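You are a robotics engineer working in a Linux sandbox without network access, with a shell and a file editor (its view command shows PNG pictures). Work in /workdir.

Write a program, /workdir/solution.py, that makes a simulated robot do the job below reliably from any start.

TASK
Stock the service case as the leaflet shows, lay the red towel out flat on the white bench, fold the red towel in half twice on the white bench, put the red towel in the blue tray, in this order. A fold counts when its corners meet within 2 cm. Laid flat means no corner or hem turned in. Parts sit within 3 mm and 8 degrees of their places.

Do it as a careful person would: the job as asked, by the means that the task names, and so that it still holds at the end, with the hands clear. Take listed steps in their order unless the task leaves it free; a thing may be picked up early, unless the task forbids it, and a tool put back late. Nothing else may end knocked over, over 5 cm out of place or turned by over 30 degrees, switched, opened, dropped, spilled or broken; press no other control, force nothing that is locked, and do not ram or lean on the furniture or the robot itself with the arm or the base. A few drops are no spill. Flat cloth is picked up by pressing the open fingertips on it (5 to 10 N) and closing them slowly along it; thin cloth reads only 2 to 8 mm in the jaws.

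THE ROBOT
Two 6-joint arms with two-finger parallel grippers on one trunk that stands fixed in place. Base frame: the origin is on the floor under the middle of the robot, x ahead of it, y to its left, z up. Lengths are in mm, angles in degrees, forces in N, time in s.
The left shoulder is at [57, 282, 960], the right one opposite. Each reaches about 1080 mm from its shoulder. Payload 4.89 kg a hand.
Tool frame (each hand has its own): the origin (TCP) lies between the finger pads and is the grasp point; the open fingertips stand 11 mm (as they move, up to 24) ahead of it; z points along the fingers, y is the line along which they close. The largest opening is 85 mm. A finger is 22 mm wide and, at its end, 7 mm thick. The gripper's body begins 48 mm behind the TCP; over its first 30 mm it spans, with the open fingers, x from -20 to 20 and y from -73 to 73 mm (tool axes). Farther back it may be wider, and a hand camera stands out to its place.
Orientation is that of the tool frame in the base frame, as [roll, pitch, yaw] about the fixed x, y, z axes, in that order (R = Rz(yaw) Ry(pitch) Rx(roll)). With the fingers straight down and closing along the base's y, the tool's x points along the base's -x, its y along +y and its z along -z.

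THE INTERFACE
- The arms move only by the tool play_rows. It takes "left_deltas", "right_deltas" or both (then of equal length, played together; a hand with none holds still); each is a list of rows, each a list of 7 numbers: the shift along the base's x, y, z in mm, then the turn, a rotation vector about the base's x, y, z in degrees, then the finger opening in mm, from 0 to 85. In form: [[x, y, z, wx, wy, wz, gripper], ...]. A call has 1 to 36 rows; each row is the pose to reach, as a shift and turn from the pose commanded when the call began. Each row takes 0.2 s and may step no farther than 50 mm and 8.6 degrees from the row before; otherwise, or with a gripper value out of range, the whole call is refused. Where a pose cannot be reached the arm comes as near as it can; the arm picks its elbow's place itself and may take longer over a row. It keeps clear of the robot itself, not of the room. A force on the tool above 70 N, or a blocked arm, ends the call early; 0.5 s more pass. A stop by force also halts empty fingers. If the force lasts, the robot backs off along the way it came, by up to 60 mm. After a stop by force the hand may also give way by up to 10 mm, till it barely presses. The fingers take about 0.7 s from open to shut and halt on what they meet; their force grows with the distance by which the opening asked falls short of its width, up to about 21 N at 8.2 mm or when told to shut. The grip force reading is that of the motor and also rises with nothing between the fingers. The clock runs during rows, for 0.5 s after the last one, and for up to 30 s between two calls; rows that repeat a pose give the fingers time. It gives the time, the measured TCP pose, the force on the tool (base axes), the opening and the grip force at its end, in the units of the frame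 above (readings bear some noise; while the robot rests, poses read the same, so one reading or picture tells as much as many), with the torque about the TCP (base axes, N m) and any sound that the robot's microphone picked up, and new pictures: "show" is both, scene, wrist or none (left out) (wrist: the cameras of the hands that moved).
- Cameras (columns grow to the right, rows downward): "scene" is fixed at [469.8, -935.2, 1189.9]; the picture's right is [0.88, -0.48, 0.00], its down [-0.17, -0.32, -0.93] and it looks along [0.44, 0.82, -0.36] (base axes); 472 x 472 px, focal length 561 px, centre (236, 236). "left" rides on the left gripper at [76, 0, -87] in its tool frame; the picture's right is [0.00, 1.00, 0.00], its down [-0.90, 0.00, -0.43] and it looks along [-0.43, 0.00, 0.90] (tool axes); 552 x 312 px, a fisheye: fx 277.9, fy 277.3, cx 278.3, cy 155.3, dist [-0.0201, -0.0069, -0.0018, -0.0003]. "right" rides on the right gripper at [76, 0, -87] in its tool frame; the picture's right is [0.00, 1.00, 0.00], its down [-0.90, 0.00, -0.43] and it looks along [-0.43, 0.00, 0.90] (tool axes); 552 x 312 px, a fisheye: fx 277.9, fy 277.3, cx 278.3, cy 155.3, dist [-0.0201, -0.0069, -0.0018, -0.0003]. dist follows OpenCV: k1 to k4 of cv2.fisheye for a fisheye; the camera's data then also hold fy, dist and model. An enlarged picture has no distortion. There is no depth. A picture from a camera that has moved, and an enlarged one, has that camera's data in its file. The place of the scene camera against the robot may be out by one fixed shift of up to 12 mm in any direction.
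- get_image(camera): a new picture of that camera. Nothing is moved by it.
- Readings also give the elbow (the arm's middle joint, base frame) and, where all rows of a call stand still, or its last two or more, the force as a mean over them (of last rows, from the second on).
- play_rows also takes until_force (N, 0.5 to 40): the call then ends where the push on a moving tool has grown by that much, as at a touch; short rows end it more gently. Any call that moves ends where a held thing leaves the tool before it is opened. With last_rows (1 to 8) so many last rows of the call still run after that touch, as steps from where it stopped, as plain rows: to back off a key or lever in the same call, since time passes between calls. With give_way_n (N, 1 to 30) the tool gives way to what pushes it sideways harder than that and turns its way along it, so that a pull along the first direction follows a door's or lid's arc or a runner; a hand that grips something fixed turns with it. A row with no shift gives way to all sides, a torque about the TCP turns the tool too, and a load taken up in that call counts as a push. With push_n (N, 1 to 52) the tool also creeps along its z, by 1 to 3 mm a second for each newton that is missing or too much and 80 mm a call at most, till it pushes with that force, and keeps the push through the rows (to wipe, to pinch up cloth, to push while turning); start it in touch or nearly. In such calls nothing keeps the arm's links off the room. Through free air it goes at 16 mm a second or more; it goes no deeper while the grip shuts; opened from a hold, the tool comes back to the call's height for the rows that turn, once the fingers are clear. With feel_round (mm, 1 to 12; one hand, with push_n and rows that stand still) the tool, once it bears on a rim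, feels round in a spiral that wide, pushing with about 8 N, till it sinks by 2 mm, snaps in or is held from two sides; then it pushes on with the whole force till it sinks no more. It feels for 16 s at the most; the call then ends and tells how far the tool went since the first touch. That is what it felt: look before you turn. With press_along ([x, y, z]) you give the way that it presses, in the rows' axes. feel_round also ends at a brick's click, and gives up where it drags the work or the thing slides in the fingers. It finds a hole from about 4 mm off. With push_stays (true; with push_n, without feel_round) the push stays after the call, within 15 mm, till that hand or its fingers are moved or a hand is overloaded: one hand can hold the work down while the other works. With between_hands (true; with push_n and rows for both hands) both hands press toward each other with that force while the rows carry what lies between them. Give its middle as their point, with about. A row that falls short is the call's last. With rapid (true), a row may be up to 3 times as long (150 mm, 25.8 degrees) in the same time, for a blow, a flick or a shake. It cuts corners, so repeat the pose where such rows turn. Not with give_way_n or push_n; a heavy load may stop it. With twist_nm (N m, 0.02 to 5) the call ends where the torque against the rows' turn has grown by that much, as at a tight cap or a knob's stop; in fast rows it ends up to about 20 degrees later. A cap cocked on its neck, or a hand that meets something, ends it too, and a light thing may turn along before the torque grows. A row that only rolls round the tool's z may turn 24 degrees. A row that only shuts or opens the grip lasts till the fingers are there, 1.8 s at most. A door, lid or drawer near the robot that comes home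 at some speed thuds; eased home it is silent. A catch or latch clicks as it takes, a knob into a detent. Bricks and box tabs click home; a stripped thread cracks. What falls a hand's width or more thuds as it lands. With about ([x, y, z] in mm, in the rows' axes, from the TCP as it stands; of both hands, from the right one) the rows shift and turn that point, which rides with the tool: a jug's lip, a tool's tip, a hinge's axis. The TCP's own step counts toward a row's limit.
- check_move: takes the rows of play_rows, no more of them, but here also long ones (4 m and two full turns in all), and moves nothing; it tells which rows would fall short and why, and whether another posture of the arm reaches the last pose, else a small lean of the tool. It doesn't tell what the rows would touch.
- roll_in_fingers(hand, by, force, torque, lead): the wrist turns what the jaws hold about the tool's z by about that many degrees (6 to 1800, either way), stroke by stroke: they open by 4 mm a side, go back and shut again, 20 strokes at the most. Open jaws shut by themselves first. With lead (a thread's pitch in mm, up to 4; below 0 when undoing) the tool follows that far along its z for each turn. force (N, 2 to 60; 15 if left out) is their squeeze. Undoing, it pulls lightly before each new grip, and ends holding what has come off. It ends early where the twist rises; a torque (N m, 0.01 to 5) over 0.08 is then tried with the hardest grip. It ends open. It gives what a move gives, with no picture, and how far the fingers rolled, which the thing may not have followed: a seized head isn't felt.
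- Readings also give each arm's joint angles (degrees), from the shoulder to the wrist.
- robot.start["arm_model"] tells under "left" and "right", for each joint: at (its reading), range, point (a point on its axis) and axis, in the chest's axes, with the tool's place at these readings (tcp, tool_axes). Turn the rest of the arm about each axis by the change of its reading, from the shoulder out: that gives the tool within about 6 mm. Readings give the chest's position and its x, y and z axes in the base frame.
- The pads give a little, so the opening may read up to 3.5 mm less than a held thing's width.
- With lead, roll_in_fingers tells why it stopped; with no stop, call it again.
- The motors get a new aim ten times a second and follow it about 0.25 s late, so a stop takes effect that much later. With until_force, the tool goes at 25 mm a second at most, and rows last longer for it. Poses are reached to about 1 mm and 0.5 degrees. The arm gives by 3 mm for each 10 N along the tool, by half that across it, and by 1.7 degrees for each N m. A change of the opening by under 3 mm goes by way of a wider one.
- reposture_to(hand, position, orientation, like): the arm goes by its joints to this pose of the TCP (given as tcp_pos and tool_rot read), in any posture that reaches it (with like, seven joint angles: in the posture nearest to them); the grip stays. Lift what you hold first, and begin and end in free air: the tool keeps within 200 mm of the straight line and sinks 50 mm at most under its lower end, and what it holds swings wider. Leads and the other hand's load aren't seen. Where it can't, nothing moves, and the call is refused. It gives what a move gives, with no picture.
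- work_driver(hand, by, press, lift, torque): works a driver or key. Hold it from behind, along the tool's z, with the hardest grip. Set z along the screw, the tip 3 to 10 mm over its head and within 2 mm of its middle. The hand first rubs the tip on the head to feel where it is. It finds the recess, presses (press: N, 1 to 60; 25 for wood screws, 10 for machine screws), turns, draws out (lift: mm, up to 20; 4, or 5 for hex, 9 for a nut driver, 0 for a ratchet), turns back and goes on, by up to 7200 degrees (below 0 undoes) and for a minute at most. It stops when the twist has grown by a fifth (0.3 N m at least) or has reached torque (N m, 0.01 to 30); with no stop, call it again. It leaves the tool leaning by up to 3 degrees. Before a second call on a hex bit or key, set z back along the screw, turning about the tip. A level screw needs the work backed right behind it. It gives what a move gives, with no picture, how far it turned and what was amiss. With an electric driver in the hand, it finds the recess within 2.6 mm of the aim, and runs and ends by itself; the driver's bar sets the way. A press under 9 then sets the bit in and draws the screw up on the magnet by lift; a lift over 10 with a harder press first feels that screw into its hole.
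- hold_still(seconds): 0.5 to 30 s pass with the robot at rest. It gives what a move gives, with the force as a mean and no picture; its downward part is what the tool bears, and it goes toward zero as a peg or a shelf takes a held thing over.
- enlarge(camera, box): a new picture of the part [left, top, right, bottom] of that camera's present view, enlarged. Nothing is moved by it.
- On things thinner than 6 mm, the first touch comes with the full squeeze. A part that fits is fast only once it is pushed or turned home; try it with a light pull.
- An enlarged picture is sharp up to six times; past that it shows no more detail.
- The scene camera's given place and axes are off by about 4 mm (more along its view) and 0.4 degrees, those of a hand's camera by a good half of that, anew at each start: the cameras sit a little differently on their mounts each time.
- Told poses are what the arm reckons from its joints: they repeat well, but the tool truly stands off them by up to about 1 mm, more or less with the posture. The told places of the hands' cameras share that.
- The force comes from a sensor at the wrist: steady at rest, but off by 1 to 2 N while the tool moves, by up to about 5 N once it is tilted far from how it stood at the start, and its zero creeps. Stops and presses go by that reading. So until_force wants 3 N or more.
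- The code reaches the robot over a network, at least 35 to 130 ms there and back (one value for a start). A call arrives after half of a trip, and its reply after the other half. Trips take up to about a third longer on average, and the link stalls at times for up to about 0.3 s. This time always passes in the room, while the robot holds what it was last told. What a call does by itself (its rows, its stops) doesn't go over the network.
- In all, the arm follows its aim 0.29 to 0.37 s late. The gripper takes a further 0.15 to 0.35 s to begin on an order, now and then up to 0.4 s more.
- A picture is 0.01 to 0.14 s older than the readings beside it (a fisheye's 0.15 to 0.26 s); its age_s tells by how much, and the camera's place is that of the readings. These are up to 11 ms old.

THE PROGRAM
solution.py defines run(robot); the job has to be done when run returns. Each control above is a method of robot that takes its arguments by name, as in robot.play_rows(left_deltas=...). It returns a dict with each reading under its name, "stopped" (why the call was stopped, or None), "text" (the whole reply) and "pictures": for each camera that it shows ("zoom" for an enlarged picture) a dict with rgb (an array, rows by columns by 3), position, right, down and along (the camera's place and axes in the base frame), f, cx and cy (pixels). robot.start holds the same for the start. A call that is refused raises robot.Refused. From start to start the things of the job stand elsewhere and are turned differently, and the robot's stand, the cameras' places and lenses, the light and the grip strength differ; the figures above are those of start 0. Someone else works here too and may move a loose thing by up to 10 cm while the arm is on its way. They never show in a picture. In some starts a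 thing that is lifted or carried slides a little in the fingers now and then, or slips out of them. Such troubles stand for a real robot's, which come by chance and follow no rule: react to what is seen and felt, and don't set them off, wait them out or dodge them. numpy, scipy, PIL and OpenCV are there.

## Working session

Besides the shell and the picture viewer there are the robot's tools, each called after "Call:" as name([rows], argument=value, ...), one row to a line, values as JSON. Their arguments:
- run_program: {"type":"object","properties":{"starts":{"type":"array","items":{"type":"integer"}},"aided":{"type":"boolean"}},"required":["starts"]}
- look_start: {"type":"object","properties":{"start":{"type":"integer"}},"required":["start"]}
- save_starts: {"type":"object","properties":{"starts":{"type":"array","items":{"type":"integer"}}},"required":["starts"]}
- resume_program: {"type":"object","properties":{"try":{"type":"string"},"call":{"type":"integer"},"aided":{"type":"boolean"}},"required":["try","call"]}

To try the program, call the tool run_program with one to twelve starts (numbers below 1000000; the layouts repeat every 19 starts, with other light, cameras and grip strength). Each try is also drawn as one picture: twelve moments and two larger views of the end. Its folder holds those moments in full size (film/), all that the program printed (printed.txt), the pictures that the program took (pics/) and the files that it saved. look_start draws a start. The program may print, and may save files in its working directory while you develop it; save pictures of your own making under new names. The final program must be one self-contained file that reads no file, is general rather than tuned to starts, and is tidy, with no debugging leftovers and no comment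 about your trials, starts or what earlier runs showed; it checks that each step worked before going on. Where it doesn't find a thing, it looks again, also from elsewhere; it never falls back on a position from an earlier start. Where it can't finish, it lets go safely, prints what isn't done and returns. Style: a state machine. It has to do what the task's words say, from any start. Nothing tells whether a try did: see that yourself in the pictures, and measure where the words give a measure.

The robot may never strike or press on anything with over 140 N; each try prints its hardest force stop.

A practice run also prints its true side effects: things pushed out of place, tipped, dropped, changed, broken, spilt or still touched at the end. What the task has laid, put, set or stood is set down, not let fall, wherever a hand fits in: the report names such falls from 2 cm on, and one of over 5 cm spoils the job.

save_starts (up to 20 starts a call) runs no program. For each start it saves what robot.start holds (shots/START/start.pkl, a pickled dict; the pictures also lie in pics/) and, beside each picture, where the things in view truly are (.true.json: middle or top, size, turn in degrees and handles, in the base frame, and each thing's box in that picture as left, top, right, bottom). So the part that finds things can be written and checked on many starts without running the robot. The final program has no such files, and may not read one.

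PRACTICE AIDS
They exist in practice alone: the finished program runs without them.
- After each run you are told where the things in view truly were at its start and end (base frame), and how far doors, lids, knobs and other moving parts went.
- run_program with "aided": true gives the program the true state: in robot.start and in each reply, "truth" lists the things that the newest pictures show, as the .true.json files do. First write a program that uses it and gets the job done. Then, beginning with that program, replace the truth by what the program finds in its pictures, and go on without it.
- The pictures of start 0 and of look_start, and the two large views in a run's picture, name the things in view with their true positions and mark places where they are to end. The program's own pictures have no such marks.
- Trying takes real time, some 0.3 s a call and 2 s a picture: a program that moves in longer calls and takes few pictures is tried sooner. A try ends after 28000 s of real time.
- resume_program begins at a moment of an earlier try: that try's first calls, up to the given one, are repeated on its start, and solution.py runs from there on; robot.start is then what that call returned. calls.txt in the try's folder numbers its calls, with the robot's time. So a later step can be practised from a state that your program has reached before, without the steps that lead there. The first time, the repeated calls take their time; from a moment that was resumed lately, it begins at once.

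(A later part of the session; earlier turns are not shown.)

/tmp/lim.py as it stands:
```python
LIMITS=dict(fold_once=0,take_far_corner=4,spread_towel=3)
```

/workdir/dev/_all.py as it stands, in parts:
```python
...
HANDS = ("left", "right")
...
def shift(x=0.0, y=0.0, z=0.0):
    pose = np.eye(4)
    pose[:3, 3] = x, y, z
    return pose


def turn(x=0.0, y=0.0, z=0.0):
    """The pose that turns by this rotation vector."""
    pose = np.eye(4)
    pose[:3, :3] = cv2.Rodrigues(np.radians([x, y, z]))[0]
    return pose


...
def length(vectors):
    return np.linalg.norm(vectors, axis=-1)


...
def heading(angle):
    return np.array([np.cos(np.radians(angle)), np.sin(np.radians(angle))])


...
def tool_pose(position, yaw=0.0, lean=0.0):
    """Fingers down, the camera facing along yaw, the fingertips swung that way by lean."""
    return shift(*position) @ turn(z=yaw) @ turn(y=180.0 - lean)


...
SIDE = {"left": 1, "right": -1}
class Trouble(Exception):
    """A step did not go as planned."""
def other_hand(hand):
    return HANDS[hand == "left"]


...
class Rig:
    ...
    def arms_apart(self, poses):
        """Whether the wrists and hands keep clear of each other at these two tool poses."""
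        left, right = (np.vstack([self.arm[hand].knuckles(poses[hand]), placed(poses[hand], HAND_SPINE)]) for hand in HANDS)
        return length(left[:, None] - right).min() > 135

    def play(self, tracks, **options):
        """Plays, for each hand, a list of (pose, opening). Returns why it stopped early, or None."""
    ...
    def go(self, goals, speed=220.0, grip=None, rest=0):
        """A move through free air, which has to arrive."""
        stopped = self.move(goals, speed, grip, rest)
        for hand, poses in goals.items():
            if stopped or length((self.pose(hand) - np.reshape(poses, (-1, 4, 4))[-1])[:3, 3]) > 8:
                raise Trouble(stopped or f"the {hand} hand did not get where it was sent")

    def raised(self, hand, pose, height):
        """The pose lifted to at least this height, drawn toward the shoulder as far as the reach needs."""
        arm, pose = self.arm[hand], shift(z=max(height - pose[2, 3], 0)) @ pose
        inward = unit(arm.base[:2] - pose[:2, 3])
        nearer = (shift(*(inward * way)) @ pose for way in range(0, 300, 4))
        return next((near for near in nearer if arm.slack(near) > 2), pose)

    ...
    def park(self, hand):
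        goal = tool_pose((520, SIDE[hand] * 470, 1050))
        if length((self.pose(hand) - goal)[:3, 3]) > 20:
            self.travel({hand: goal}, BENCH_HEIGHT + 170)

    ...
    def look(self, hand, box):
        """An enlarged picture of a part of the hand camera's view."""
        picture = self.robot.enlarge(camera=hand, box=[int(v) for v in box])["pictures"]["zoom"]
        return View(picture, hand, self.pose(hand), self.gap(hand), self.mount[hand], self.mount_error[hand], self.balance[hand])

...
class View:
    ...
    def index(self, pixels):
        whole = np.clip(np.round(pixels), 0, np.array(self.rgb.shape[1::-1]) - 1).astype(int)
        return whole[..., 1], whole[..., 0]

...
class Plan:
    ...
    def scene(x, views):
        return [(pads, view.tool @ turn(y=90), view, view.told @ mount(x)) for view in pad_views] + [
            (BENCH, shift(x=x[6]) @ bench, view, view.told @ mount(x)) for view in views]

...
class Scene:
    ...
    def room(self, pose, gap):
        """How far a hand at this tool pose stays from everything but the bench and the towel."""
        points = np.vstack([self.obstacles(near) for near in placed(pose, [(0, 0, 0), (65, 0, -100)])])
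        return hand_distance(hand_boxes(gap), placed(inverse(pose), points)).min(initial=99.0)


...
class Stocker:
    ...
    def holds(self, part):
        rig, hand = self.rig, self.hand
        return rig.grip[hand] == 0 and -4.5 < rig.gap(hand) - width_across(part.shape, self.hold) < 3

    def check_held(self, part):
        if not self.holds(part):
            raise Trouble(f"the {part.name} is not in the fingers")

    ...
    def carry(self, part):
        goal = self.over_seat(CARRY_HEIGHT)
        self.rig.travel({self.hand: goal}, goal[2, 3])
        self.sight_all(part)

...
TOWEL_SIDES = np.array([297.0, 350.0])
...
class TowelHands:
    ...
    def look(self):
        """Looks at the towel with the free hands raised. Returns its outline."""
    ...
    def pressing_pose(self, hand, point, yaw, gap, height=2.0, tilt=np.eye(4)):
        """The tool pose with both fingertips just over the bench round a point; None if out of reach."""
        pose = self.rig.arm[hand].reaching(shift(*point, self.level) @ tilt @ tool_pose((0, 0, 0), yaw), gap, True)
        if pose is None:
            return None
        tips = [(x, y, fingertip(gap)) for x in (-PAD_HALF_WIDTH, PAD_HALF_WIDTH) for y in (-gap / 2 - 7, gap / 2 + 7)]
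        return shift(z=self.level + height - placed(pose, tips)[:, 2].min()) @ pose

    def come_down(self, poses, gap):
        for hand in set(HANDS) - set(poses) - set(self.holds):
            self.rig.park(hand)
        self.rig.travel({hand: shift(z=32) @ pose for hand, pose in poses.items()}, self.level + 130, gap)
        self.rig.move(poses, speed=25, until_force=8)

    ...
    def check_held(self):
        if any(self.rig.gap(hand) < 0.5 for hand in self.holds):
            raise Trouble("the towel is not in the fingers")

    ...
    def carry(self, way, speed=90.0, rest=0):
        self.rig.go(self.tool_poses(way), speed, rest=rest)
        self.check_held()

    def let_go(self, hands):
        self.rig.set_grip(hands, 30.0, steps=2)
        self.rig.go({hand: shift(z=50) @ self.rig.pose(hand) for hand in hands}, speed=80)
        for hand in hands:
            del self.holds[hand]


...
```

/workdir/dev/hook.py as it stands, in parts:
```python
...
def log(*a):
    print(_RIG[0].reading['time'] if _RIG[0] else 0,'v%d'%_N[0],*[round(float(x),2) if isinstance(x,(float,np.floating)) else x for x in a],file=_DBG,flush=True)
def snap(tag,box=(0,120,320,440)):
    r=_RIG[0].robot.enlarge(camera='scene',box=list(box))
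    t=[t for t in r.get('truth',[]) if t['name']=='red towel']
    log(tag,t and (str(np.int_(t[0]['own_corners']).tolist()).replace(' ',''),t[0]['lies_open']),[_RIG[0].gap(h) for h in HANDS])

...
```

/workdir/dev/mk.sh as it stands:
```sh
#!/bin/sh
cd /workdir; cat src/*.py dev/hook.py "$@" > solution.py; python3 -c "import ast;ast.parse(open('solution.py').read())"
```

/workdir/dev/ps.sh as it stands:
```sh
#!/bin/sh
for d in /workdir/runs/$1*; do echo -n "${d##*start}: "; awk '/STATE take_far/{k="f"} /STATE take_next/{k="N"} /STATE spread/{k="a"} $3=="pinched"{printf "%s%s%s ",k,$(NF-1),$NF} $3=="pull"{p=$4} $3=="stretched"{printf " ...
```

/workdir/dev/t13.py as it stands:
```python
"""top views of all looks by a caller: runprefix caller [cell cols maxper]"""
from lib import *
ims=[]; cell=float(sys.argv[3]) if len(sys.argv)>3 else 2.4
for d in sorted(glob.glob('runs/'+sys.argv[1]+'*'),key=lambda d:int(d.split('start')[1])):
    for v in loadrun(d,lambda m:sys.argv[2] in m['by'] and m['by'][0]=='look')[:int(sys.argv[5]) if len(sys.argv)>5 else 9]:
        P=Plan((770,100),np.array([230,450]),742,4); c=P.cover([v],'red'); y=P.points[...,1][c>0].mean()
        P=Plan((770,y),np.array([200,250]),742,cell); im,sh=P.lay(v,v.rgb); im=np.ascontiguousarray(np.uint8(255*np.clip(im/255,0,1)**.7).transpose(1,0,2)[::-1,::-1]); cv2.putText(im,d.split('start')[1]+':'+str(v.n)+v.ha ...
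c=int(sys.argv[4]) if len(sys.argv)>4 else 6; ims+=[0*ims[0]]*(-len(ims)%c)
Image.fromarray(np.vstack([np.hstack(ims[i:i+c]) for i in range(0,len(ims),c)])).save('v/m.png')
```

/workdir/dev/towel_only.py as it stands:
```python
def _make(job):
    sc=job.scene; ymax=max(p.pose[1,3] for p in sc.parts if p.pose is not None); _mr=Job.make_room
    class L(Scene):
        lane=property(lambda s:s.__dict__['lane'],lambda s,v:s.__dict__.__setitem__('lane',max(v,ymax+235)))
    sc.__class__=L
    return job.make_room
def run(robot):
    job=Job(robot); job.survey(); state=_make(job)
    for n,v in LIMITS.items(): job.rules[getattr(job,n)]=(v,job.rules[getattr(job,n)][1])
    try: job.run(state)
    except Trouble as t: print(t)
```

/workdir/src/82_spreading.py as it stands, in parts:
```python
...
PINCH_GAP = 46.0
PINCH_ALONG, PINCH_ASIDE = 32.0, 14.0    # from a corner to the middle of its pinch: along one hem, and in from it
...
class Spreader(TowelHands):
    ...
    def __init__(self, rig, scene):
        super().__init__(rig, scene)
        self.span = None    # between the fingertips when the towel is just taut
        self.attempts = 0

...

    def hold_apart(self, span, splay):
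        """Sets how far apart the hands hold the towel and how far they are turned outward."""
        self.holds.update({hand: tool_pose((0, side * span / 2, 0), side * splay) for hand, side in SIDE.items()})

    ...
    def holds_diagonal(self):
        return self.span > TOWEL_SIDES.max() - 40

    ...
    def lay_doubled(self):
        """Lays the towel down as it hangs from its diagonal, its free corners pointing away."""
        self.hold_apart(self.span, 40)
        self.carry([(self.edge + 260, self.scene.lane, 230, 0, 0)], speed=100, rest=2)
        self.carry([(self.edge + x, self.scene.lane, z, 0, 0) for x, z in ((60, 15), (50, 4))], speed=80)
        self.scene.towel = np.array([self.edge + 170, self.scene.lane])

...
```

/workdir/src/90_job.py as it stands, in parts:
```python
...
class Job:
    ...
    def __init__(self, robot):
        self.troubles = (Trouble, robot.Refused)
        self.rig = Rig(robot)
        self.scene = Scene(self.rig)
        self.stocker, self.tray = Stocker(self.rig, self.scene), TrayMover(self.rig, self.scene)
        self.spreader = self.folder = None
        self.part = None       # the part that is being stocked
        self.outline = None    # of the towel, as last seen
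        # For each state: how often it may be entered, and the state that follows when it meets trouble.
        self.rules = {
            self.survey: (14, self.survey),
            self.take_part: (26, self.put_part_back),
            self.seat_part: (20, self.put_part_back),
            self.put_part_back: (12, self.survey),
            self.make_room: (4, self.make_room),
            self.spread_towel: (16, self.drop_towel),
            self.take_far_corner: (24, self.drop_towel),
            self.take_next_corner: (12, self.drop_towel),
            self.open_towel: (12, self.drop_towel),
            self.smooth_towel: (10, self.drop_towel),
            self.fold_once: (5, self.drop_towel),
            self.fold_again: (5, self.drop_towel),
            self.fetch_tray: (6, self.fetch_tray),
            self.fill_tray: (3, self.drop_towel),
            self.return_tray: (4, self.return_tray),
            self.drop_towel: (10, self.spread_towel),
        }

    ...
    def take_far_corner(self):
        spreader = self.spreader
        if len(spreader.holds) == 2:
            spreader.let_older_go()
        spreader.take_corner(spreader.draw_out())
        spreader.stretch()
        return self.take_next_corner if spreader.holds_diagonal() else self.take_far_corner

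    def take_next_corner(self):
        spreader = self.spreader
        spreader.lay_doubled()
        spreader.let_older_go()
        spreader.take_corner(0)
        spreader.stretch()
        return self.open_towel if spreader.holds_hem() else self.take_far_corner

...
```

Call:
run_program(starts=[3,7,11,12], aided=true)

```text
start 3: the program ran to its end; ended at 286 s after 161 calls; force stops 0; side effects: shop towel is still touched; picture: runs/037_start3/film.png
truly, at the start (base frame, mm): service case middle [913.0, -366.0, 756.0], turned -88.0 degrees; belt carton middle [662.0, -255.0, 775.0], turned -160.0 degrees; rod oil bottle middle [759.0, -505.0, 778.0], turned -152.0 degrees; swab tube middle [774.0, -167.0, 781.0], turned -131.0 degrees; spare feed motor middle [687.0, -145.0, 769.0], turned 1.0 degrees; grease pot middle [765.0, -386.0, 758.0], turned -159.0 degrees; fuse carton middle [858.0, -544.0, 760.0], turned -18.0 degrees; flanged idler middle [640.0, -134.0, 749.0], turned 87.0 degrees; idler spring middle [771.0, -453.0, 761.0], turned -4.0 degrees; small tape roll middle [689.0, -341.0, 749.0], turned -131.0 degrees; red towel middle [745.0, 343.0, 759.0], its own corners [[707.0, 375.0, 741.0], [697.0, 231.0, 741.0], [747.0, 250.0, 771.0], [821.0, 461.0, 741.0]], 30% lying open; white bench top [945.0, -50.0, 740.0], turned -90.0 degrees; blue tray top [1066.0, 171.0, 744.0], turned -103.0 degrees; spring stand middle [655.0, -475.0, 749.0], turned 0.0 degrees
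truly, at the end (base frame, mm): service case middle [913.0, -366.0, 756.0], turned -88.0 degrees; belt carton middle [662.0, -255.0, 775.0], turned -160.0 degrees; rod oil bottle middle [759.0, -505.0, 778.0], turned -152.0 degrees; swab tube middle [774.0, -167.0, 781.0], turned -131.0 degrees; spare feed motor middle [687.0, -145.0, 769.0], turned 1.0 degrees; grease pot middle [765.0, -386.0, 758.0], turned -159.0 degrees; fuse carton middle [858.0, -544.0, 760.0], turned -18.0 degrees; flanged idler middle [642.0, -137.0, 749.0], turned 83.0 degrees; idler spring middle [771.0, -453.0, 761.0], turned -4.0 degrees; small tape roll middle [689.0, -341.0, 749.0], turned -131.0 degrees; red towel middle [709.0, -37.0, 774.0], its own corners [[713.0, -15.0, 749.0], [707.0, -180.0, 858.0], [745.0, -104.0, 741.0], [724.0, 179.0, 743.0]], 46% lying open; white bench top [945.0, -50.0, 740.0], turned -90.0 degrees; blue tray top [1066.0, 171.0, 744.0], turned -103.0 degrees; spring stand middle [655.0, -475.0, 749.0], turned 0.0 degrees; case leaflet middle [1153.0, -283.0, 873.0], turned -96.0 degrees

start 7: the program ran to its end; ended at 277 s after 152 calls; force stops 0; side effects: shop towel is still touched; picture: runs/037_start7/film.png
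truly, at the start (base frame, mm): service case middle [930.0, -302.0, 756.0], turned -99.0 degrees; belt carton middle [731.0, -192.0, 775.0], turned 175.0 degrees; rod oil bottle middle [655.0, -300.0, 778.0], turned 163.0 degrees; swab tube middle [795.0, -215.0, 781.0], turned -74.0 degrees; spare feed motor middle [741.0, -379.0, 769.0], turned -127.0 degrees; grease pot middle [745.0, -135.0, 758.0], turned 97.0 degrees; fuse carton middle [746.0, -451.0, 760.0], turned -68.0 degrees; flanged idler middle [770.0, -509.0, 749.0], turned 178.0 degrees; idler spring middle [674.0, -376.0, 761.0], turned 69.0 degrees; small tape roll middle [888.0, -495.0, 749.0], turned -76.0 degrees; red towel middle [752.0, 257.0, 760.0], its own corners [[727.0, 271.0, 741.0], [724.0, 138.0, 741.0], [754.0, 185.0, 769.0], [822.0, 366.0, 741.0]], 25% lying open; white bench top [945.0, -50.0, 740.0], turned -90.0 degrees; blue tray top [1008.0, 332.0, 744.0], turned -112.0 degrees; spring stand middle [655.0, -475.0, 749.0], turned 0.0 degrees
truly, at the end (base frame, mm): service case middle [930.0, -302.0, 756.0], turned -99.0 degrees; belt carton middle [731.0, -192.0, 775.0], turned 175.0 degrees; rod oil bottle middle [655.0, -300.0, 778.0], turned 163.0 degrees; swab tube middle [795.0, -215.0, 781.0], turned -74.0 degrees; spare feed motor middle [741.0, -379.0, 769.0], turned -127.0 degrees; grease pot middle [745.0, -135.0, 758.0], turned 97.0 degrees; fuse carton middle [746.0, -451.0, 760.0], turned -68.0 degrees; flanged idler middle [770.0, -509.0, 749.0], turned 178.0 degrees; idler spring middle [674.0, -376.0, 761.0], turned 69.0 degrees; small tape roll middle [888.0, -495.0, 749.0], turned -76.0 degrees; red towel middle [715.0, -39.0, 774.0], its own corners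 [[738.0, -116.0, 742.0], [760.0, 171.0, 746.0], [730.0, -19.0, 749.0], [705.0, -188.0, 884.0]], 43% lying open; white bench top [945.0, -50.0, 740.0], turned -90.0 degrees; blue tray top [1008.0, 332.0, 744.0], turned -112.0 degrees; spring stand middle [655.0, -475.0, 749.0], turned 0.0 degrees

start 11: the program ran to its end; ended at 271 s after 151 calls; force stops 0; side effects: shop towel is still touched; picture: runs/037_start11/film.png
truly, at the start (base frame, mm): service case middle [928.0, -350.0, 756.0], turned -67.0 degrees; belt carton middle [689.0, -427.0, 775.0], turned -10.0 degrees; rod oil bottle middle [862.0, -645.0, 778.0], turned -120.0 degrees; swab tube middle [783.0, -355.0, 781.0], turned -78.0 degrees; spare feed motor middle [690.0, -362.0, 769.0], turned 6.0 degrees; grease pot middle [675.0, -258.0, 758.0], turned -176.0 degrees; fuse carton middle [963.0, -558.0, 760.0], turned 84.0 degrees; flanged idler middle [829.0, -556.0, 749.0], turned -10.0 degrees; idler spring middle [727.0, -179.0, 761.0], turned -46.0 degrees; small tape roll middle [753.0, -543.0, 749.0], turned 121.0 degrees; red towel middle [722.0, 265.0, 760.0], its own corners [[701.0, 274.0, 741.0], [651.0, 168.0, 742.0], [713.0, 186.0, 763.0], [831.0, 377.0, 741.0]], 28% lying open; white bench top [945.0, -100.0, 740.0], turned -90.0 degrees; blue tray top [973.0, 114.0, 744.0], turned -101.0 degrees; spring stand middle [655.0, -525.0, 749.0], turned 0.0 degrees
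truly, at the end (base frame, mm): service case middle [928.0, -350.0, 756.0], turned -67.0 degrees; belt carton middle [689.0, -427.0, 775.0], turned -10.0 degrees; rod oil bottle middle [862.0, -645.0, 778.0], turned -120.0 degrees; swab tube middle [783.0, -355.0, 781.0], turned -78.0 degrees; spare feed motor middle [690.0, -362.0, 769.0], turned 6.0 degrees; grease pot middle [675.0, -258.0, 758.0], turned -176.0 degrees; fuse carton middle [963.0, -558.0, 760.0], turned 84.0 degrees; flanged idler middle [829.0, -556.0, 749.0], turned -10.0 degrees; idler spring middle [736.0, -203.0, 747.0], turned 23.0 degrees; small tape roll middle [753.0, -543.0, 749.0], turned 121.0 degrees; red towel middle [703.0, -30.0, 779.0], its own corners [[731.0, -2.0, 741.0], [732.0, -197.0, 874.0], [770.0, -69.0, 741.0], [747.0, 178.0, 745.0]], 38% lying open; white bench top [945.0, -100.0, 740.0], turned -90.0 degrees; blue tray top [973.0, 114.0, 744.0], turned -101.0 degrees; spring stand middle [655.0, -525.0, 749.0], turned 0.0 degrees; blue tray middle [973.0, 114.0, 755.0], turned -101.0 degrees

start 12: the program ran to its end; ended at 270 s after 152 calls; force stops 0; side effects: shop towel is still touched; picture: runs/037_start12/film.png
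truly, at the start (base frame, mm): service case middle [957.0, -478.0, 756.0], turned -85.0 degrees; belt carton middle [924.0, -320.0, 775.0], turned -69.0 degrees; rod oil bottle middle [809.0, -532.0, 778.0], turned -21.0 degrees; swab tube middle [815.0, -240.0, 781.0], turned -80.0 degrees; spare feed motor middle [919.0, -624.0, 769.0], turned 142.0 degrees; grease pot middle [800.0, -446.0, 758.0], turned 163.0 degrees; fuse carton middle [796.0, -189.0, 760.0], turned 20.0 degrees; flanged idler middle [653.0, -220.0, 749.0], turned 30.0 degrees; idler spring middle [645.0, -370.0, 761.0], turned 107.0 degrees; small tape roll middle [709.0, -404.0, 749.0], turned -169.0 degrees; red towel middle [746.0, 271.0, 759.0], its own corners [[718.0, 309.0, 742.0], [683.0, 166.0, 741.0], [751.0, 178.0, 763.0], [823.0, 382.0, 741.0]], 28% lying open; blue tray top [1062.0, 197.0, 744.0], turned -109.0 degrees; spring stand middle [655.0, -525.0, 749.0], turned 0.0 degrees
truly, at the end (base frame, mm): service case middle [957.0, -478.0, 756.0], turned -85.0 degrees; belt carton middle [924.0, -320.0, 775.0], turned -69.0 degrees; rod oil bottle middle [809.0, -532.0, 778.0], turned -21.0 degrees; swab tube middle [815.0, -240.0, 781.0], turned -80.0 degrees; spare feed motor middle [919.0, -624.0, 769.0], turned 142.0 degrees; grease pot middle [800.0, -446.0, 758.0], turned 163.0 degrees; fuse carton middle [796.0, -189.0, 760.0], turned 20.0 degrees; flanged idler middle [653.0, -220.0, 749.0], turned 30.0 degrees; idler spring middle [645.0, -370.0, 761.0], turned 107.0 degrees; small tape roll middle [709.0, -404.0, 749.0], turned -169.0 degrees; red towel middle [696.0, -33.0, 778.0], its own corners [[718.0, 12.0, 741.0], [731.0, -194.0, 874.0], [763.0, -141.0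, 741.0], [687.0, 187.0, 741.0]], 40% lying open; white bench top [945.0, -100.0, 740.0], turned -90.0 degrees; blue tray top [1062.0, 197.0, 744.0], turned -109.0 degrees; spring stand middle [655.0, -525.0, 749.0], turned 0.0 degrees
```

```bash
cd /workdir; for d in runs/037*; do grep swing $d/log.txt | cut -d' ' -f4- | tr -d '.\n'; echo; grep RES $d/log.txt | cut -d' ' -f2,4- | paste - - ; done; dev/ps.sh 037; python3 dev/t13.py 037 run 2.6 8 9
```

```text
[651 -92 791][647 -93 791][649 -93 791][654 -94 790][653 -93 790][653 -94 790][653 -94 790][653 -94 790][653 -94 790]
v40 left 0 300 390 [644  95] 46 0.84 off 3 2.0	v41 left 60 300 390 [747  65] 88 0.8 off 4 2.0
v42 left -60 300 392 [619 148] 24 0.87 off 3 3.0	v43 left 30 200 389 [708 -32] 79 0.8 off 4 3.0
v45 right 0 300 418 [675 154] -96 0.81 off 3 2.0	v46 right 60 300 420 [669 122] -96 0.71 off 2 3.0
v47 right -60 300 405 [743 176] -113 0.81 off 3 5.0	
[ 674 -108  800][ 679 -106  799][ 682 -109  799][ 681 -110  799][ 679 -108  799][ 681 -110  799][ 680 -109  799][ 680 -109  799][ 682 -111  799]
v40 left 0 300 381 [662  78] 72 0.79 off 3 5.0	v41 left 60 300 382 [752  72] 96 0.85 off 3 2.0
v42 left -60 300 384 [683 140] 113 0.44 off 28 1.0	v43 left 30 200 382 [721 -24] 79 0.82 off 4 6.0
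v45 right 0 300 419 [705 114] 221 0.55 off 0 3.0	v46 right 60 300 421 [662 136] -88 0.33 off 1 1.0
v47 right -60 300 406 [686 185] -92 0.48 off 1 1.0	
[640 -46 830][641 -45 829][642 -39 829][643 -38 828][646 -43 828][645 -41 828][645 -41 828][647 -44 828][645 -41 828]
v42 left 0 300 352 [625 151] 51 0.84 off 1 2.0	v43 left 60 300 347 [739 115] 94 0.88 off 2 2.0
v44 left -60 300 355 [612 203] 28 0.85 off 2 2.0	v45 left 30 200 355 [709  19] 82 0.82 off 3 2.0
v47 right 0 300 402 [696 163] -104 0.71 off 3 1.0	v48 right 60 300 411 [664 120] -78 0.82 off 2 3.0
v49 right -60 300 393 [723 176] -98 0.85 off 2 3.0	
[771 -71 851][773 -65 850][773 -66 850][770 -66 850][770 -67 850][771 -64 850][770 -67 850][770 -66 850][770 -65 850]
v40 left 0 300 330 [783 125] 105 0.69 off 3 4.0	v41 left 60 300 335 [819 168] 123 0.81 off 3 6.0
v42 left -60 300 337 [660 130] 70 0.76 off 3 6.0	v43 left 30 200 334 [799  45] 115 0.82 off 3 6.0
v45 right 0 300 404 [717 156] -104 0.78 off 2 4.0	v46 right 60 300 408 [655 116] -69 0.76 off 3 4.0
v47 right -60 300 391 [759 168] -108 0.71 off 2 6.0	
11: [2.6,9.0] [2.6,2.9] <366> 
12: [9.9,7.7] [2.9,3.2] <359> 
3: [0.0,7.7] [2.9,7.7] [2.9,3.2] <324> 
7: [4.2,7.2] [4.2,2.7] <292> 
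```

View /workdir/v/m.png

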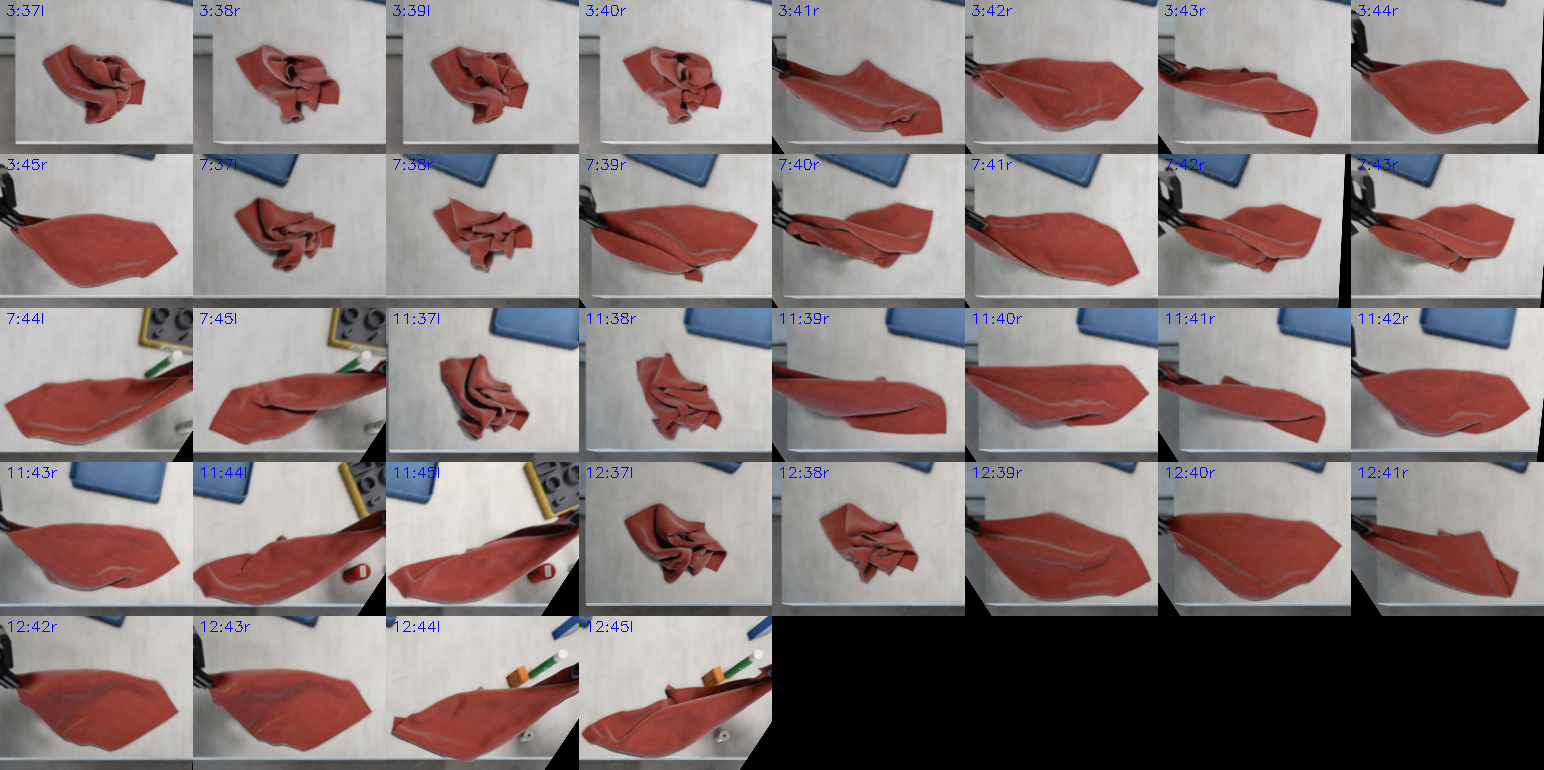

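```bash
cd /workdir && python3 - <<'E'
def sub(f,a,b,n=1):
    s=open(f).read(); assert s.count(a)>=1,(f,a); open(f,'w').write(s.replace(a,b))
f='src/82_spreading.py'
s=open(f).read()
i=s.index('        self.attempts = 0'); j=s.index('    def hold_apart')
s=s[:i]+'''        self.drop = None    # how far the towel hangs down from the hand that took it last
        self.tip_ranks = itertools.cycle((0, 1, 0, 2))
        self.trailing_turns = itertools.cycle((35, 30, -15, 70))

    def plan_pinch(self, hand, tip, hem):
        """How to pinch a corner along its left (1) or right (-1) hem, the way that cloth folds best.

        Returns the hand, its pose and the direction from the outer finger to the inner one; else None.
        """
        along, aside = tip.inward + 45 * hem, tip.inward - 45 * hem
        middle = tip.point + PINCH_ALONG * heading(along) + PINCH_ASIDE * heading(aside)
        for sense in (SIDE[hand], -SIDE[hand]):
            pose = self.pressing_pose(hand, middle, along + 90 * sense, PINCH_GAP, tilt=turn(*-heading(along + 90)))
            if pose is not None and self.scene.room(pose, PINCH_GAP) > 3 and all(
                    self.rig.arms_apart({hand: pose, other: self.rig.pose(other)}) for other in self.holds):
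                return hand, pose, heading(along)
        return None

    def pinch(self, hand, pose, along):
        """Presses on the cloth and closes the outer finger toward the inner one."""
        rig = self.rig
        self.come_down({hand: pose}, PINCH_GAP)
        gaps = [PINCH_GAP] * 3 + [*np.linspace(PINCH_GAP, 0, 12), 0, 0]
        self.holds[hand] = tool_pose((0, 0, 0))
        rig.play({hand: [(shift(*(along * (PINCH_GAP - gap) / 2)) @ rig.pose(hand), gap) for gap in gaps]}, push_n=6)
        rig.go({hand: shift(z=8) @ rig.pose(hand)}, speed=40)
        snap("pinched")
        self.check_held()

    def take_any_tip(self, outline):
        """Pinches a tip of the lying towel, not always the same one."""
        pinches = []
        for tip in sorted(outline.tips(), key=lambda tip: -tip.quality):
            ways = itertools.product(HANDS[::1 if tip.point[1] > -100 else -1], (1, -1))
            pinches += itertools.islice(filter(None, (self.plan_pinch(hand, tip, hem) for hand, hem in ways)), 1)
        if not pinches:
            raise Trouble("the towel shows no tip to take")
        self.pinch(*pinches[next(self.tip_ranks) % len(pinches)])
        self.drop = length(TOWEL_SIDES) - 85

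    def take_corner(self, direction, least_quality):
        """Pinches, with the free hand, a corner that juts out in this direction. Tells whether there was one."""
        hand = other_hand(*self.holds)
        held, outline, outward = self.rig.pose(other_hand(hand))[:3, 3], self.look(), heading(direction)
        farthest = (outline.points @ outward).max()
        tips = [tip for tip in outline.tips() if tip.point @ outward > farthest - 55]
        log("free", [(np.int_(t.point), int(t.inward), round(float(t.quality), 2)) for t in tips])

        def crowded(tip):
            return any(0 < (other.point - tip.point) @ heading(tip.inward + 90 * SIDE[hand]) < 110 for other in tips)

        for tip in sorted(tips, key=lambda tip: 30 * crowded(tip) - tip.point @ outward - 80 * tip.quality):
            pinch = tip.quality > least_quality and self.plan_pinch(hand, tip, SIDE[hand] * (-1 if crowded(tip) else 1))
            if pinch:
                self.pinch(*pinch)
                self.drop = length(TOWEL_SIDES) - 50
                return True
        self.drop = np.clip(length(outline.points - held[:2]).max() + 0.7 * (held[2] - self.level), 260, 410)
        return False

    def let_older_go(self):
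        self.let_go(list(self.holds)[:1])

    def draw_out(self):
        """Lets the towel hang from one hand and trails its lowest corner onto the bench. Returns where that points."""
        (hand,) = self.holds
        rig, side, lane = self.rig, SIDE[hand], self.scene.lane
        first = min(lane + 90 - side * 190, 290)
        way = [(self.edge + 110 + np.clip((y - lane) / 5, -50, 20), y, z, 0, 0) for y, z in (
            (first, 445), (first, self.drop + 15), (first + side * 290, self.drop - 95),
            (first + side * (self.drop + 50), 145))]
        self.holds[hand] = tool_pose((0, 0, 0), side * next(self.trailing_turns))
        rig.park(other_hand(hand))
        rig.go({hand: rig.raised(hand, rig.pose(hand), self.level + 340)}, speed=150)
        self.carry(way[:1], speed=130, rest=2)
        snap("hang")
        self.carry(way[1:], speed=100)
        self.scene.towel = np.array([self.edge + 120, first + side * 280])
        return -90 * side

'''+s[j:]
open(f,'w').write(s)
sub(f,"return self.span > TOWEL_SIDES.max() - 40","return self.span > length(TOWEL_SIDES) - 122")
sub(f,'''        self.carry([(self.edge + 260, self.scene.lane, 230, 0, 0)], speed=100, rest=2)
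        self.carry([(self.edge + x, self.scene.lane, z, 0, 0) for x, z in ((60, 15), (50, 4))], speed=80)''',
'''        way = (340, 260), (340, 205), (130, 105), (45, 15), (40, 4)
        self.carry([(self.edge + x, self.scene.lane, z, 0, 0) for x, z in way], speed=90)''')
f='src/90_job.py'
sub(f,'''        spreader.take_corner(spreader.draw_out())
''','''        self.fussy = not spreader.take_corner(spreader.draw_out(), 0.1 if self.fussy else 0.4)
        if self.fussy:
            return self.take_far_corner
''')
sub(f,'''        spreader.take_corner(0)
''','''        if not spreader.take_corner(0, 0.45):
            return self.take_far_corner
''')
sub(f,"        self.outline = None ","        self.fussy = False\n        self.outline = None ")
E
sed -i 's/self\.fussy/self.passed_over/g' src/90_job.py
sed -i 's/^    try: job.run(state)/    job.rig.park=(lambda p:lambda h:None if h in job.scene.towel_holds else p(h))(job.rig.park)\n    try: job.run(state)/' dev/towel_only.py
echo "LIMITS=dict(fetch_tray=0,take_far_corner=5,spread_towel=4)" > /tmp/lim.py; dev/mk.sh dev/towel_only.py /tmp/lim.py
```

```text
(no output)
```

Call:
run_program(starts=[2,3,7,12,14,15], aided=true)

```text
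start 2: the program ran to its end; ended at 209 s after 106 calls; force stops 0; side effects: shop towel is still touched; picture: runs/038_start2/film.png
truly, at the start (base frame, mm): service case middle [938.0, -344.0, 756.0], turned -61.0 degrees; belt carton middle [722.0, -295.0, 775.0], turned -151.0 degrees; rod oil bottle middle [694.0, -157.0, 778.0], turned 46.0 degrees; swab tube middle [752.0, -240.0, 781.0], turned -96.0 degrees; spare feed motor middle [642.0, -364.0, 769.0], turned 174.0 degrees; grease pot middle [786.0, -523.0, 758.0], turned 148.0 degrees; fuse carton middle [645.0, -311.0, 760.0], turned -91.0 degrees; flanged idler middle [692.0, -407.0, 749.0], turned 58.0 degrees; idler spring middle [771.0, -437.0, 761.0], turned -177.0 degrees; small tape roll middle [674.0, -537.0, 749.0], turned 51.0 degrees; red towel middle [735.0, 224.0, 761.0], its own corners [[712.0, 249.0, 742.0], [665.0, 132.0, 741.0], [698.0, 138.0, 771.0], [831.0, 353.0, 743.0]], 27% lying open; white bench top [945.0, -50.0, 740.0], turned -90.0 degrees; blue tray top [995.0, 208.0, 744.0], turned -73.0 degrees; spring stand middle [655.0, -475.0, 749.0], turned 0.0 degrees
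truly, at the end (base frame, mm): service case middle [938.0, -344.0, 756.0], turned -61.0 degrees; belt carton middle [722.0, -295.0, 775.0], turned -151.0 degrees; rod oil bottle middle [694.0, -157.0, 778.0], turned 46.0 degrees; swab tube middle [752.0, -240.0, 781.0], turned -96.0 degrees; spare feed motor middle [642.0, -364.0, 769.0], turned 174.0 degrees; grease pot middle [786.0, -523.0, 758.0], turned 148.0 degrees; fuse carton middle [645.0, -311.0, 760.0], turned -91.0 degrees; flanged idler middle [692.0, -407.0, 749.0], turned 58.0 degrees; idler spring middle [771.0, -437.0, 761.0], turned -177.0 degrees; small tape roll middle [674.0, -537.0, 749.0], turned 51.0 degrees; red towel middle [736.0, 326.0, 807.0], its own corners [[789.0, 371.0, 741.0], [706.0, 388.0, 818.0], [701.0, 220.0, 756.0], [751.0, 238.0, 744.0]], 15% lying open; white bench top [945.0, -50.0, 740.0], turned -90.0 degrees; blue tray top [1101.0, 206.0, 744.0], turned -90.0 degrees; spring stand middle [655.0, -475.0, 749.0], turned 0.0 degrees; blue tray middle [1101.0, 206.0, 755.0], turned -90.0 degrees
NOT DONE

start 3: the program ran to its end; ended at 393 s after 210 calls; force stops 0; side effects: none; picture: runs/038_start3/film.png
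truly, at the start (base frame, mm): service case middle [913.0, -366.0, 756.0], turned -88.0 degrees; belt carton middle [662.0, -255.0, 775.0], turned -160.0 degrees; rod oil bottle middle [759.0, -505.0, 778.0], turned -152.0 degrees; swab tube middle [774.0, -167.0, 781.0], turned -131.0 degrees; spare feed motor middle [687.0, -145.0, 769.0], turned 1.0 degrees; grease pot middle [765.0, -386.0, 758.0], turned -159.0 degrees; fuse carton middle [858.0, -544.0, 760.0], turned -18.0 degrees; flanged idler middle [640.0, -134.0, 749.0], turned 87.0 degrees; idler spring middle [771.0, -453.0, 761.0], turned -4.0 degrees; small tape roll middle [689.0, -341.0, 749.0], turned -131.0 degrees; red towel middle [745.0, 343.0, 759.0], its own corners [[707.0, 375.0, 741.0], [697.0, 231.0, 741.0], [747.0, 250.0, 771.0], [821.0, 461.0, 741.0]], 30% lying open; white bench top [945.0, -50.0, 740.0], turned -90.0 degrees; blue tray top [1066.0, 171.0, 744.0], turned -103.0 degrees; spring stand middle [655.0, -475.0, 749.0], turned 0.0 degrees
truly, at the end (base frame, mm): service case middle [913.0, -366.0, 756.0], turned -88.0 degrees; belt carton middle [662.0, -255.0, 775.0], turned -160.0 degrees; rod oil bottle middle [759.0, -505.0, 778.0], turned -152.0 degrees; swab tube middle [774.0, -167.0, 781.0], turned -131.0 degrees; spare feed motor middle [687.0, -145.0, 769.0], turned 1.0 degrees; grease pot middle [765.0, -386.0, 758.0], turned -159.0 degrees; fuse carton middle [858.0, -544.0, 760.0], turned -18.0 degrees; flanged idler middle [640.0, -134.0, 749.0], turned 87.0 degrees; idler spring middle [771.0, -453.0, 761.0], turned -4.0 degrees; small tape roll middle [689.0, -341.0, 749.0], turned -131.0 degrees; red towel middle [860.0, 124.0, 748.0], its own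 corners [[952.0, 251.0, 742.0], [947.0, -9.0, 741.0], [888.0, 154.0, 742.0], [672.0, 222.0, 741.0]], 45% lying open; white bench top [945.0, -50.0, 740.0], turned -90.0 degrees; blue tray top [1103.0, 170.0, 744.0], turned -90.0 degrees; spring stand middle [655.0, -475.0, 749.0], turned 0.0 degrees
spread_towel: the towel is not in the fingers
spread_towel: the towel is not in the fingers
NOT DONE

start 7: the program ran to its end; ended at 326 s after 181 calls; force stops 0; side effects: shop towel is still touched; picture: runs/038_start7/film.png
truly, at the start (base frame, mm): service case middle [930.0, -302.0, 756.0], turned -99.0 degrees; belt carton middle [731.0, -192.0, 775.0], turned 175.0 degrees; rod oil bottle middle [655.0, -300.0, 778.0], turned 163.0 degrees; swab tube middle [795.0, -215.0, 781.0], turned -74.0 degrees; spare feed motor middle [741.0, -379.0, 769.0], turned -127.0 degrees; grease pot middle [745.0, -135.0, 758.0], turned 97.0 degrees; fuse carton middle [746.0, -451.0, 760.0], turned -68.0 degrees; flanged idler middle [770.0, -509.0, 749.0], turned 178.0 degrees; idler spring middle [674.0, -376.0, 761.0], turned 69.0 degrees; small tape roll middle [888.0, -495.0, 749.0], turned -76.0 degrees; red towel middle [752.0, 257.0, 760.0], its own corners [[727.0, 271.0, 741.0], [724.0, 138.0, 741.0], [754.0, 185.0, 769.0], [822.0, 366.0, 741.0]], 25% lying open; white bench top [945.0, -50.0, 740.0], turned -90.0 degrees; blue tray top [1008.0, 332.0, 744.0], turned -112.0 degrees; spring stand middle [655.0, -475.0, 749.0], turned 0.0 degrees
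truly, at the end (base frame, mm): service case middle [930.0, -302.0, 756.0], turned -99.0 degrees; belt carton middle [731.0, -192.0, 775.0], turned 175.0 degrees; rod oil bottle middle [655.0, -300.0, 778.0], turned 163.0 degrees; swab tube middle [795.0, -215.0, 781.0], turned -74.0 degrees; spare feed motor middle [741.0, -379.0, 769.0], turned -127.0 degrees; grease pot middle [745.0, -135.0, 758.0], turned 97.0 degrees; fuse carton middle [746.0, -451.0, 760.0], turned -68.0 degrees; flanged idler middle [770.0, -509.0, 749.0], turned 178.0 degrees; idler spring middle [674.0, -376.0, 761.0], turned 69.0 degrees; small tape roll middle [888.0, -495.0, 749.0], turned -76.0 degrees; red towel middle [704.0, 99.0, 1042.0], its own corners [[731.0, -13.0, 1022.0], [719.0, 238.0, 1063.0], [751.0, 152.0, 871.0], [705.0, -65.0, 1053.0]], 25% lying open; white bench top [945.0, -50.0, 740.0], turned -90.0 degrees; blue tray top [1102.0, 331.0, 744.0], turned -90.0 degrees
NOT DONE

start 12: the program ran to its end; ended at 433 s after 218 calls; force stops 0; side effects: none; picture: runs/038_start12/film.png
truly, at the start (base frame, mm): service case middle [957.0, -478.0, 756.0], turned -85.0 degrees; belt carton middle [924.0, -320.0, 775.0], turned -69.0 degrees; rod oil bottle middle [809.0, -532.0, 778.0], turned -21.0 degrees; swab tube middle [815.0, -240.0, 781.0], turned -80.0 degrees; spare feed motor middle [919.0, -624.0, 769.0], turned 142.0 degrees; grease pot middle [800.0, -446.0, 758.0], turned 163.0 degrees; fuse carton middle [796.0, -189.0, 760.0], turned 20.0 degrees; flanged idler middle [653.0, -220.0, 749.0], turned 30.0 degrees; idler spring middle [645.0, -370.0, 761.0], turned 107.0 degrees; small tape roll middle [709.0, -404.0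, 749.0], turned -169.0 degrees; red towel middle [746.0, 271.0, 759.0], its own corners [[718.0, 309.0, 742.0], [683.0, 166.0, 741.0], [751.0, 178.0, 763.0], [823.0, 382.0, 741.0]], 28% lying open; blue tray top [1062.0, 197.0, 744.0], turned -109.0 degrees; spring stand middle [655.0, -525.0, 749.0], turned 0.0 degrees
truly, at the end (base frame, mm): service case middle [957.0, -478.0, 756.0], turned -85.0 degrees; belt carton middle [924.0, -320.0, 775.0], turned -69.0 degrees; rod oil bottle middle [809.0, -532.0, 778.0], turned -21.0 degrees; swab tube middle [815.0, -240.0, 781.0], turned -80.0 degrees; spare feed motor middle [919.0, -624.0, 769.0], turned 142.0 degrees; grease pot middle [800.0, -446.0, 758.0], turned 163.0 degrees; fuse carton middle [796.0, -189.0, 760.0], turned 20.0 degrees; flanged idler middle [653.0, -220.0, 749.0], turned 30.0 degrees; idler spring middle [645.0, -370.0, 761.0], turned 107.0 degrees; small tape roll middle [709.0, -404.0, 749.0], turned -169.0 degrees; red towel middle [690.0, 55.0, 744.0], its own corners [[626.0, 142.0, 742.0], [622.0, 139.0, 743.0], [615.0, 138.0, 744.0], [619.0, 140.0, 749.0]], 25% lying open; white bench top [945.0, -100.0, 740.0], turned -90.0 degrees; blue tray top [1101.0, 196.0, 744.0], turned -90.0 degrees; spring stand middle [655.0, -525.0, 749.0], turned 0.0 degrees
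NOT DONE

start 14: the program ran to its end; ended at 581 s after 304 calls; force stops 0; side effects: shop towel is still touched; picture: runs/038_start14/film.png
truly, at the start (base frame, mm): service case middle [929.0, -284.0, 756.0], turned -91.0 degrees; belt carton middle [803.0, -151.0, 775.0], turned -15.0 degrees; rod oil bottle middle [789.0, -206.0, 778.0], turned 101.0 degrees; swab tube middle [737.0, -308.0, 781.0], turned -105.0 degrees; spare feed motor middle [702.0, -564.0, 769.0], turned 155.0 degrees; grease pot middle [875.0, -438.0, 758.0], turned -4.0 degrees; fuse carton middle [676.0, -395.0, 760.0], turned 117.0 degrees; flanged idler middle [676.0, -248.0, 749.0], turned -27.0 degrees; idler spring middle [782.0, -299.0, 761.0], turned -39.0 degrees; small tape roll middle [934.0, -508.0, 749.0], turned 74.0 degrees; red towel middle [739.0, 311.0, 759.0], its own corners [[713.0, 345.0, 741.0], [654.0, 223.0, 742.0], [705.0, 237.0, 770.0], [871.0, 393.0, 743.0]], 29% lying open; white bench top [945.0, -50.0, 740.0], turned -90.0 degrees; blue tray top [1068.0, 282.0, 744.0], turned -109.0 degrees; spring stand middle [655.0, -475.0, 749.0], turned 0.0 degrees
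truly, at the end (base frame, mm): service case middle [929.0, -284.0, 756.0], turned -91.0 degrees; belt carton middle [803.0, -151.0, 775.0], turned -15.0 degrees; rod oil bottle middle [789.0, -206.0, 778.0], turned 101.0 degrees; swab tube middle [737.0, -308.0, 781.0], turned -105.0 degrees; spare feed motor middle [702.0, -564.0, 769.0], turned 155.0 degrees; grease pot middle [875.0, -438.0, 758.0], turned -4.0 degrees; fuse carton middle [676.0, -395.0, 760.0], turned 117.0 degrees; flanged idler middle [676.0, -248.0, 749.0], turned -27.0 degrees; idler spring middle [782.0, -299.0, 761.0], turned -39.0 degrees; small tape roll middle [934.0, -508.0, 749.0], turned 74.0 degrees; red towel middle [834.0, 55.0, 746.0], its own corners [[657.0, 176.0, 741.0], [721.0, -34.0, 743.0], [994.0, 10.0, 767.0], [947.0, 229.0, 741.0]], 72% lying open; white bench top [945.0, -50.0, 740.0], turned -90.0 degrees; blue tray top [1101.0, 281.0, 744.0], turned -91.0 degrees; blue tray middle [1101.0, 281.0, 755.0], turned -91.0 degrees; spring stand middle [655.0, -475.0, 749.0], turned 0.0 degrees
NOT DONE

start 15: the program ran to its end; ended at 463 s after 222 calls; force stops 0; side effects: none; picture: runs/038_start15/film.png
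truly, at the start (base frame, mm): service case middle [936.0, -394.0, 756.0], turned -74.0 degrees; belt carton middle [713.0, -537.0, 775.0], turned -42.0 degrees; rod oil bottle middle [884.0, -598.0, 778.0], turned -21.0 degrees; swab tube middle [675.0, -182.0, 781.0], turned -125.0 degrees; spare feed motor middle [706.0, -409.0, 769.0], turned 94.0 degrees; grease pot middle [865.0, -114.0, 758.0], turned 122.0 degrees; fuse carton middle [774.0, -367.0, 760.0], turned 157.0 degrees; flanged idler middle [643.0, -251.0, 749.0], turned 111.0 degrees; idler spring middle [786.0, -463.0, 761.0], turned 88.0 degrees; small tape roll middle [782.0, -235.0, 749.0], turned 49.0 degrees; red towel middle [740.0, 305.0, 761.0], its own corners [[712.0, 347.0, 742.0], [677.0, 198.0, 742.0], [728.0, 224.0, 777.0], [815.0, 407.0, 741.0]], 29% lying open; white bench top [945.0, -50.0, 740.0], turned -90.0 degrees; blue tray top [1011.0, 193.0, 744.0], turned -83.0 degrees; spring stand middle [655.0, -475.0, 749.0], turned 0.0 degrees
truly, at the end (base frame, mm): service case middle [936.0, -394.0, 756.0], turned -74.0 degrees; belt carton middle [713.0, -537.0, 775.0], turned -42.0 degrees; rod oil bottle middle [884.0, -598.0, 778.0], turned -21.0 degrees; swab tube middle [675.0, -182.0, 781.0], turned -125.0 degrees; spare feed motor middle [706.0, -409.0, 769.0], turned 94.0 degrees; grease pot middle [865.0, -114.0, 758.0], turned 122.0 degrees; fuse carton middle [774.0, -367.0, 760.0], turned 157.0 degrees; flanged idler middle [643.0, -251.0, 749.0], turned 111.0 degrees; idler spring middle [786.0, -463.0, 761.0], turned 88.0 degrees; small tape roll middle [782.0, -235.0, 749.0], turned 49.0 degrees; red towel middle [690.0, 119.0, 745.0], its own corners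 [[627.0, 209.0, 743.0], [617.0, 201.0, 742.0], [628.0, 209.0, 753.0], [623.0, 202.0, 762.0]], 26% lying open; white bench top [945.0, -50.0, 740.0], turned -90.0 degrees; blue tray top [1101.0, 194.0, 744.0], turned -90.0 degrees; spring stand middle [655.0, -475.0, 749.0], turned 0.0 degrees
NOT DONE
```

```bash
cd /workdir; dev/ps.sh 038
```

```text
12: look=0.28 a[4.5,9.0] f[4.5,2.9] <306> f[3.2,2.9] <372> N[3.2,2.9] <205> look=0.93 flat=0.98 folded=0.51 folded=0.25 
14: look=0.29 a[3.6,8.4] f[3.6,2.8] <336> f[2.8,2.8] <371> N[2.8,2.8] <205> look=0.66 a[3.1,7.6] f[3.1,3.1] <275> f[2.8,3.1] <340> N[2.8,3.1] <263> look=0.53 a[7.6,2.8] f[3.1,2.8] <345> N[3.1,3.6] <212> look=0.75 a[2.5,7.3] 
15: look=0.29 a[4.0,8.8] f[3.6,2.8] <291> f[4.0,2.8] <362> N[3.2,2.4] <195> look=0.94 flat=0.99 folded=0.51 folded=0.26 
2: look=0.27 a[4.3,8.2] 
3: look=0.3 a[0.0,7.0] ! look=0.3 a[3.2,7.0] f[3.2,2.9] <339> N[2.6,2.9] <273> look=0.45 a[2.6,7.7] f[2.6,2.9] <365> N[2.6,2.9] <294> look=0.46 a[0.0,8.3] ! 
7: look=0.25 a[4.2,8.7] f[4.2,2.3] <253> f[4.6,1.9] <335> f[4.2,3.0] <324> f[3.0,3.0] <307> 
```

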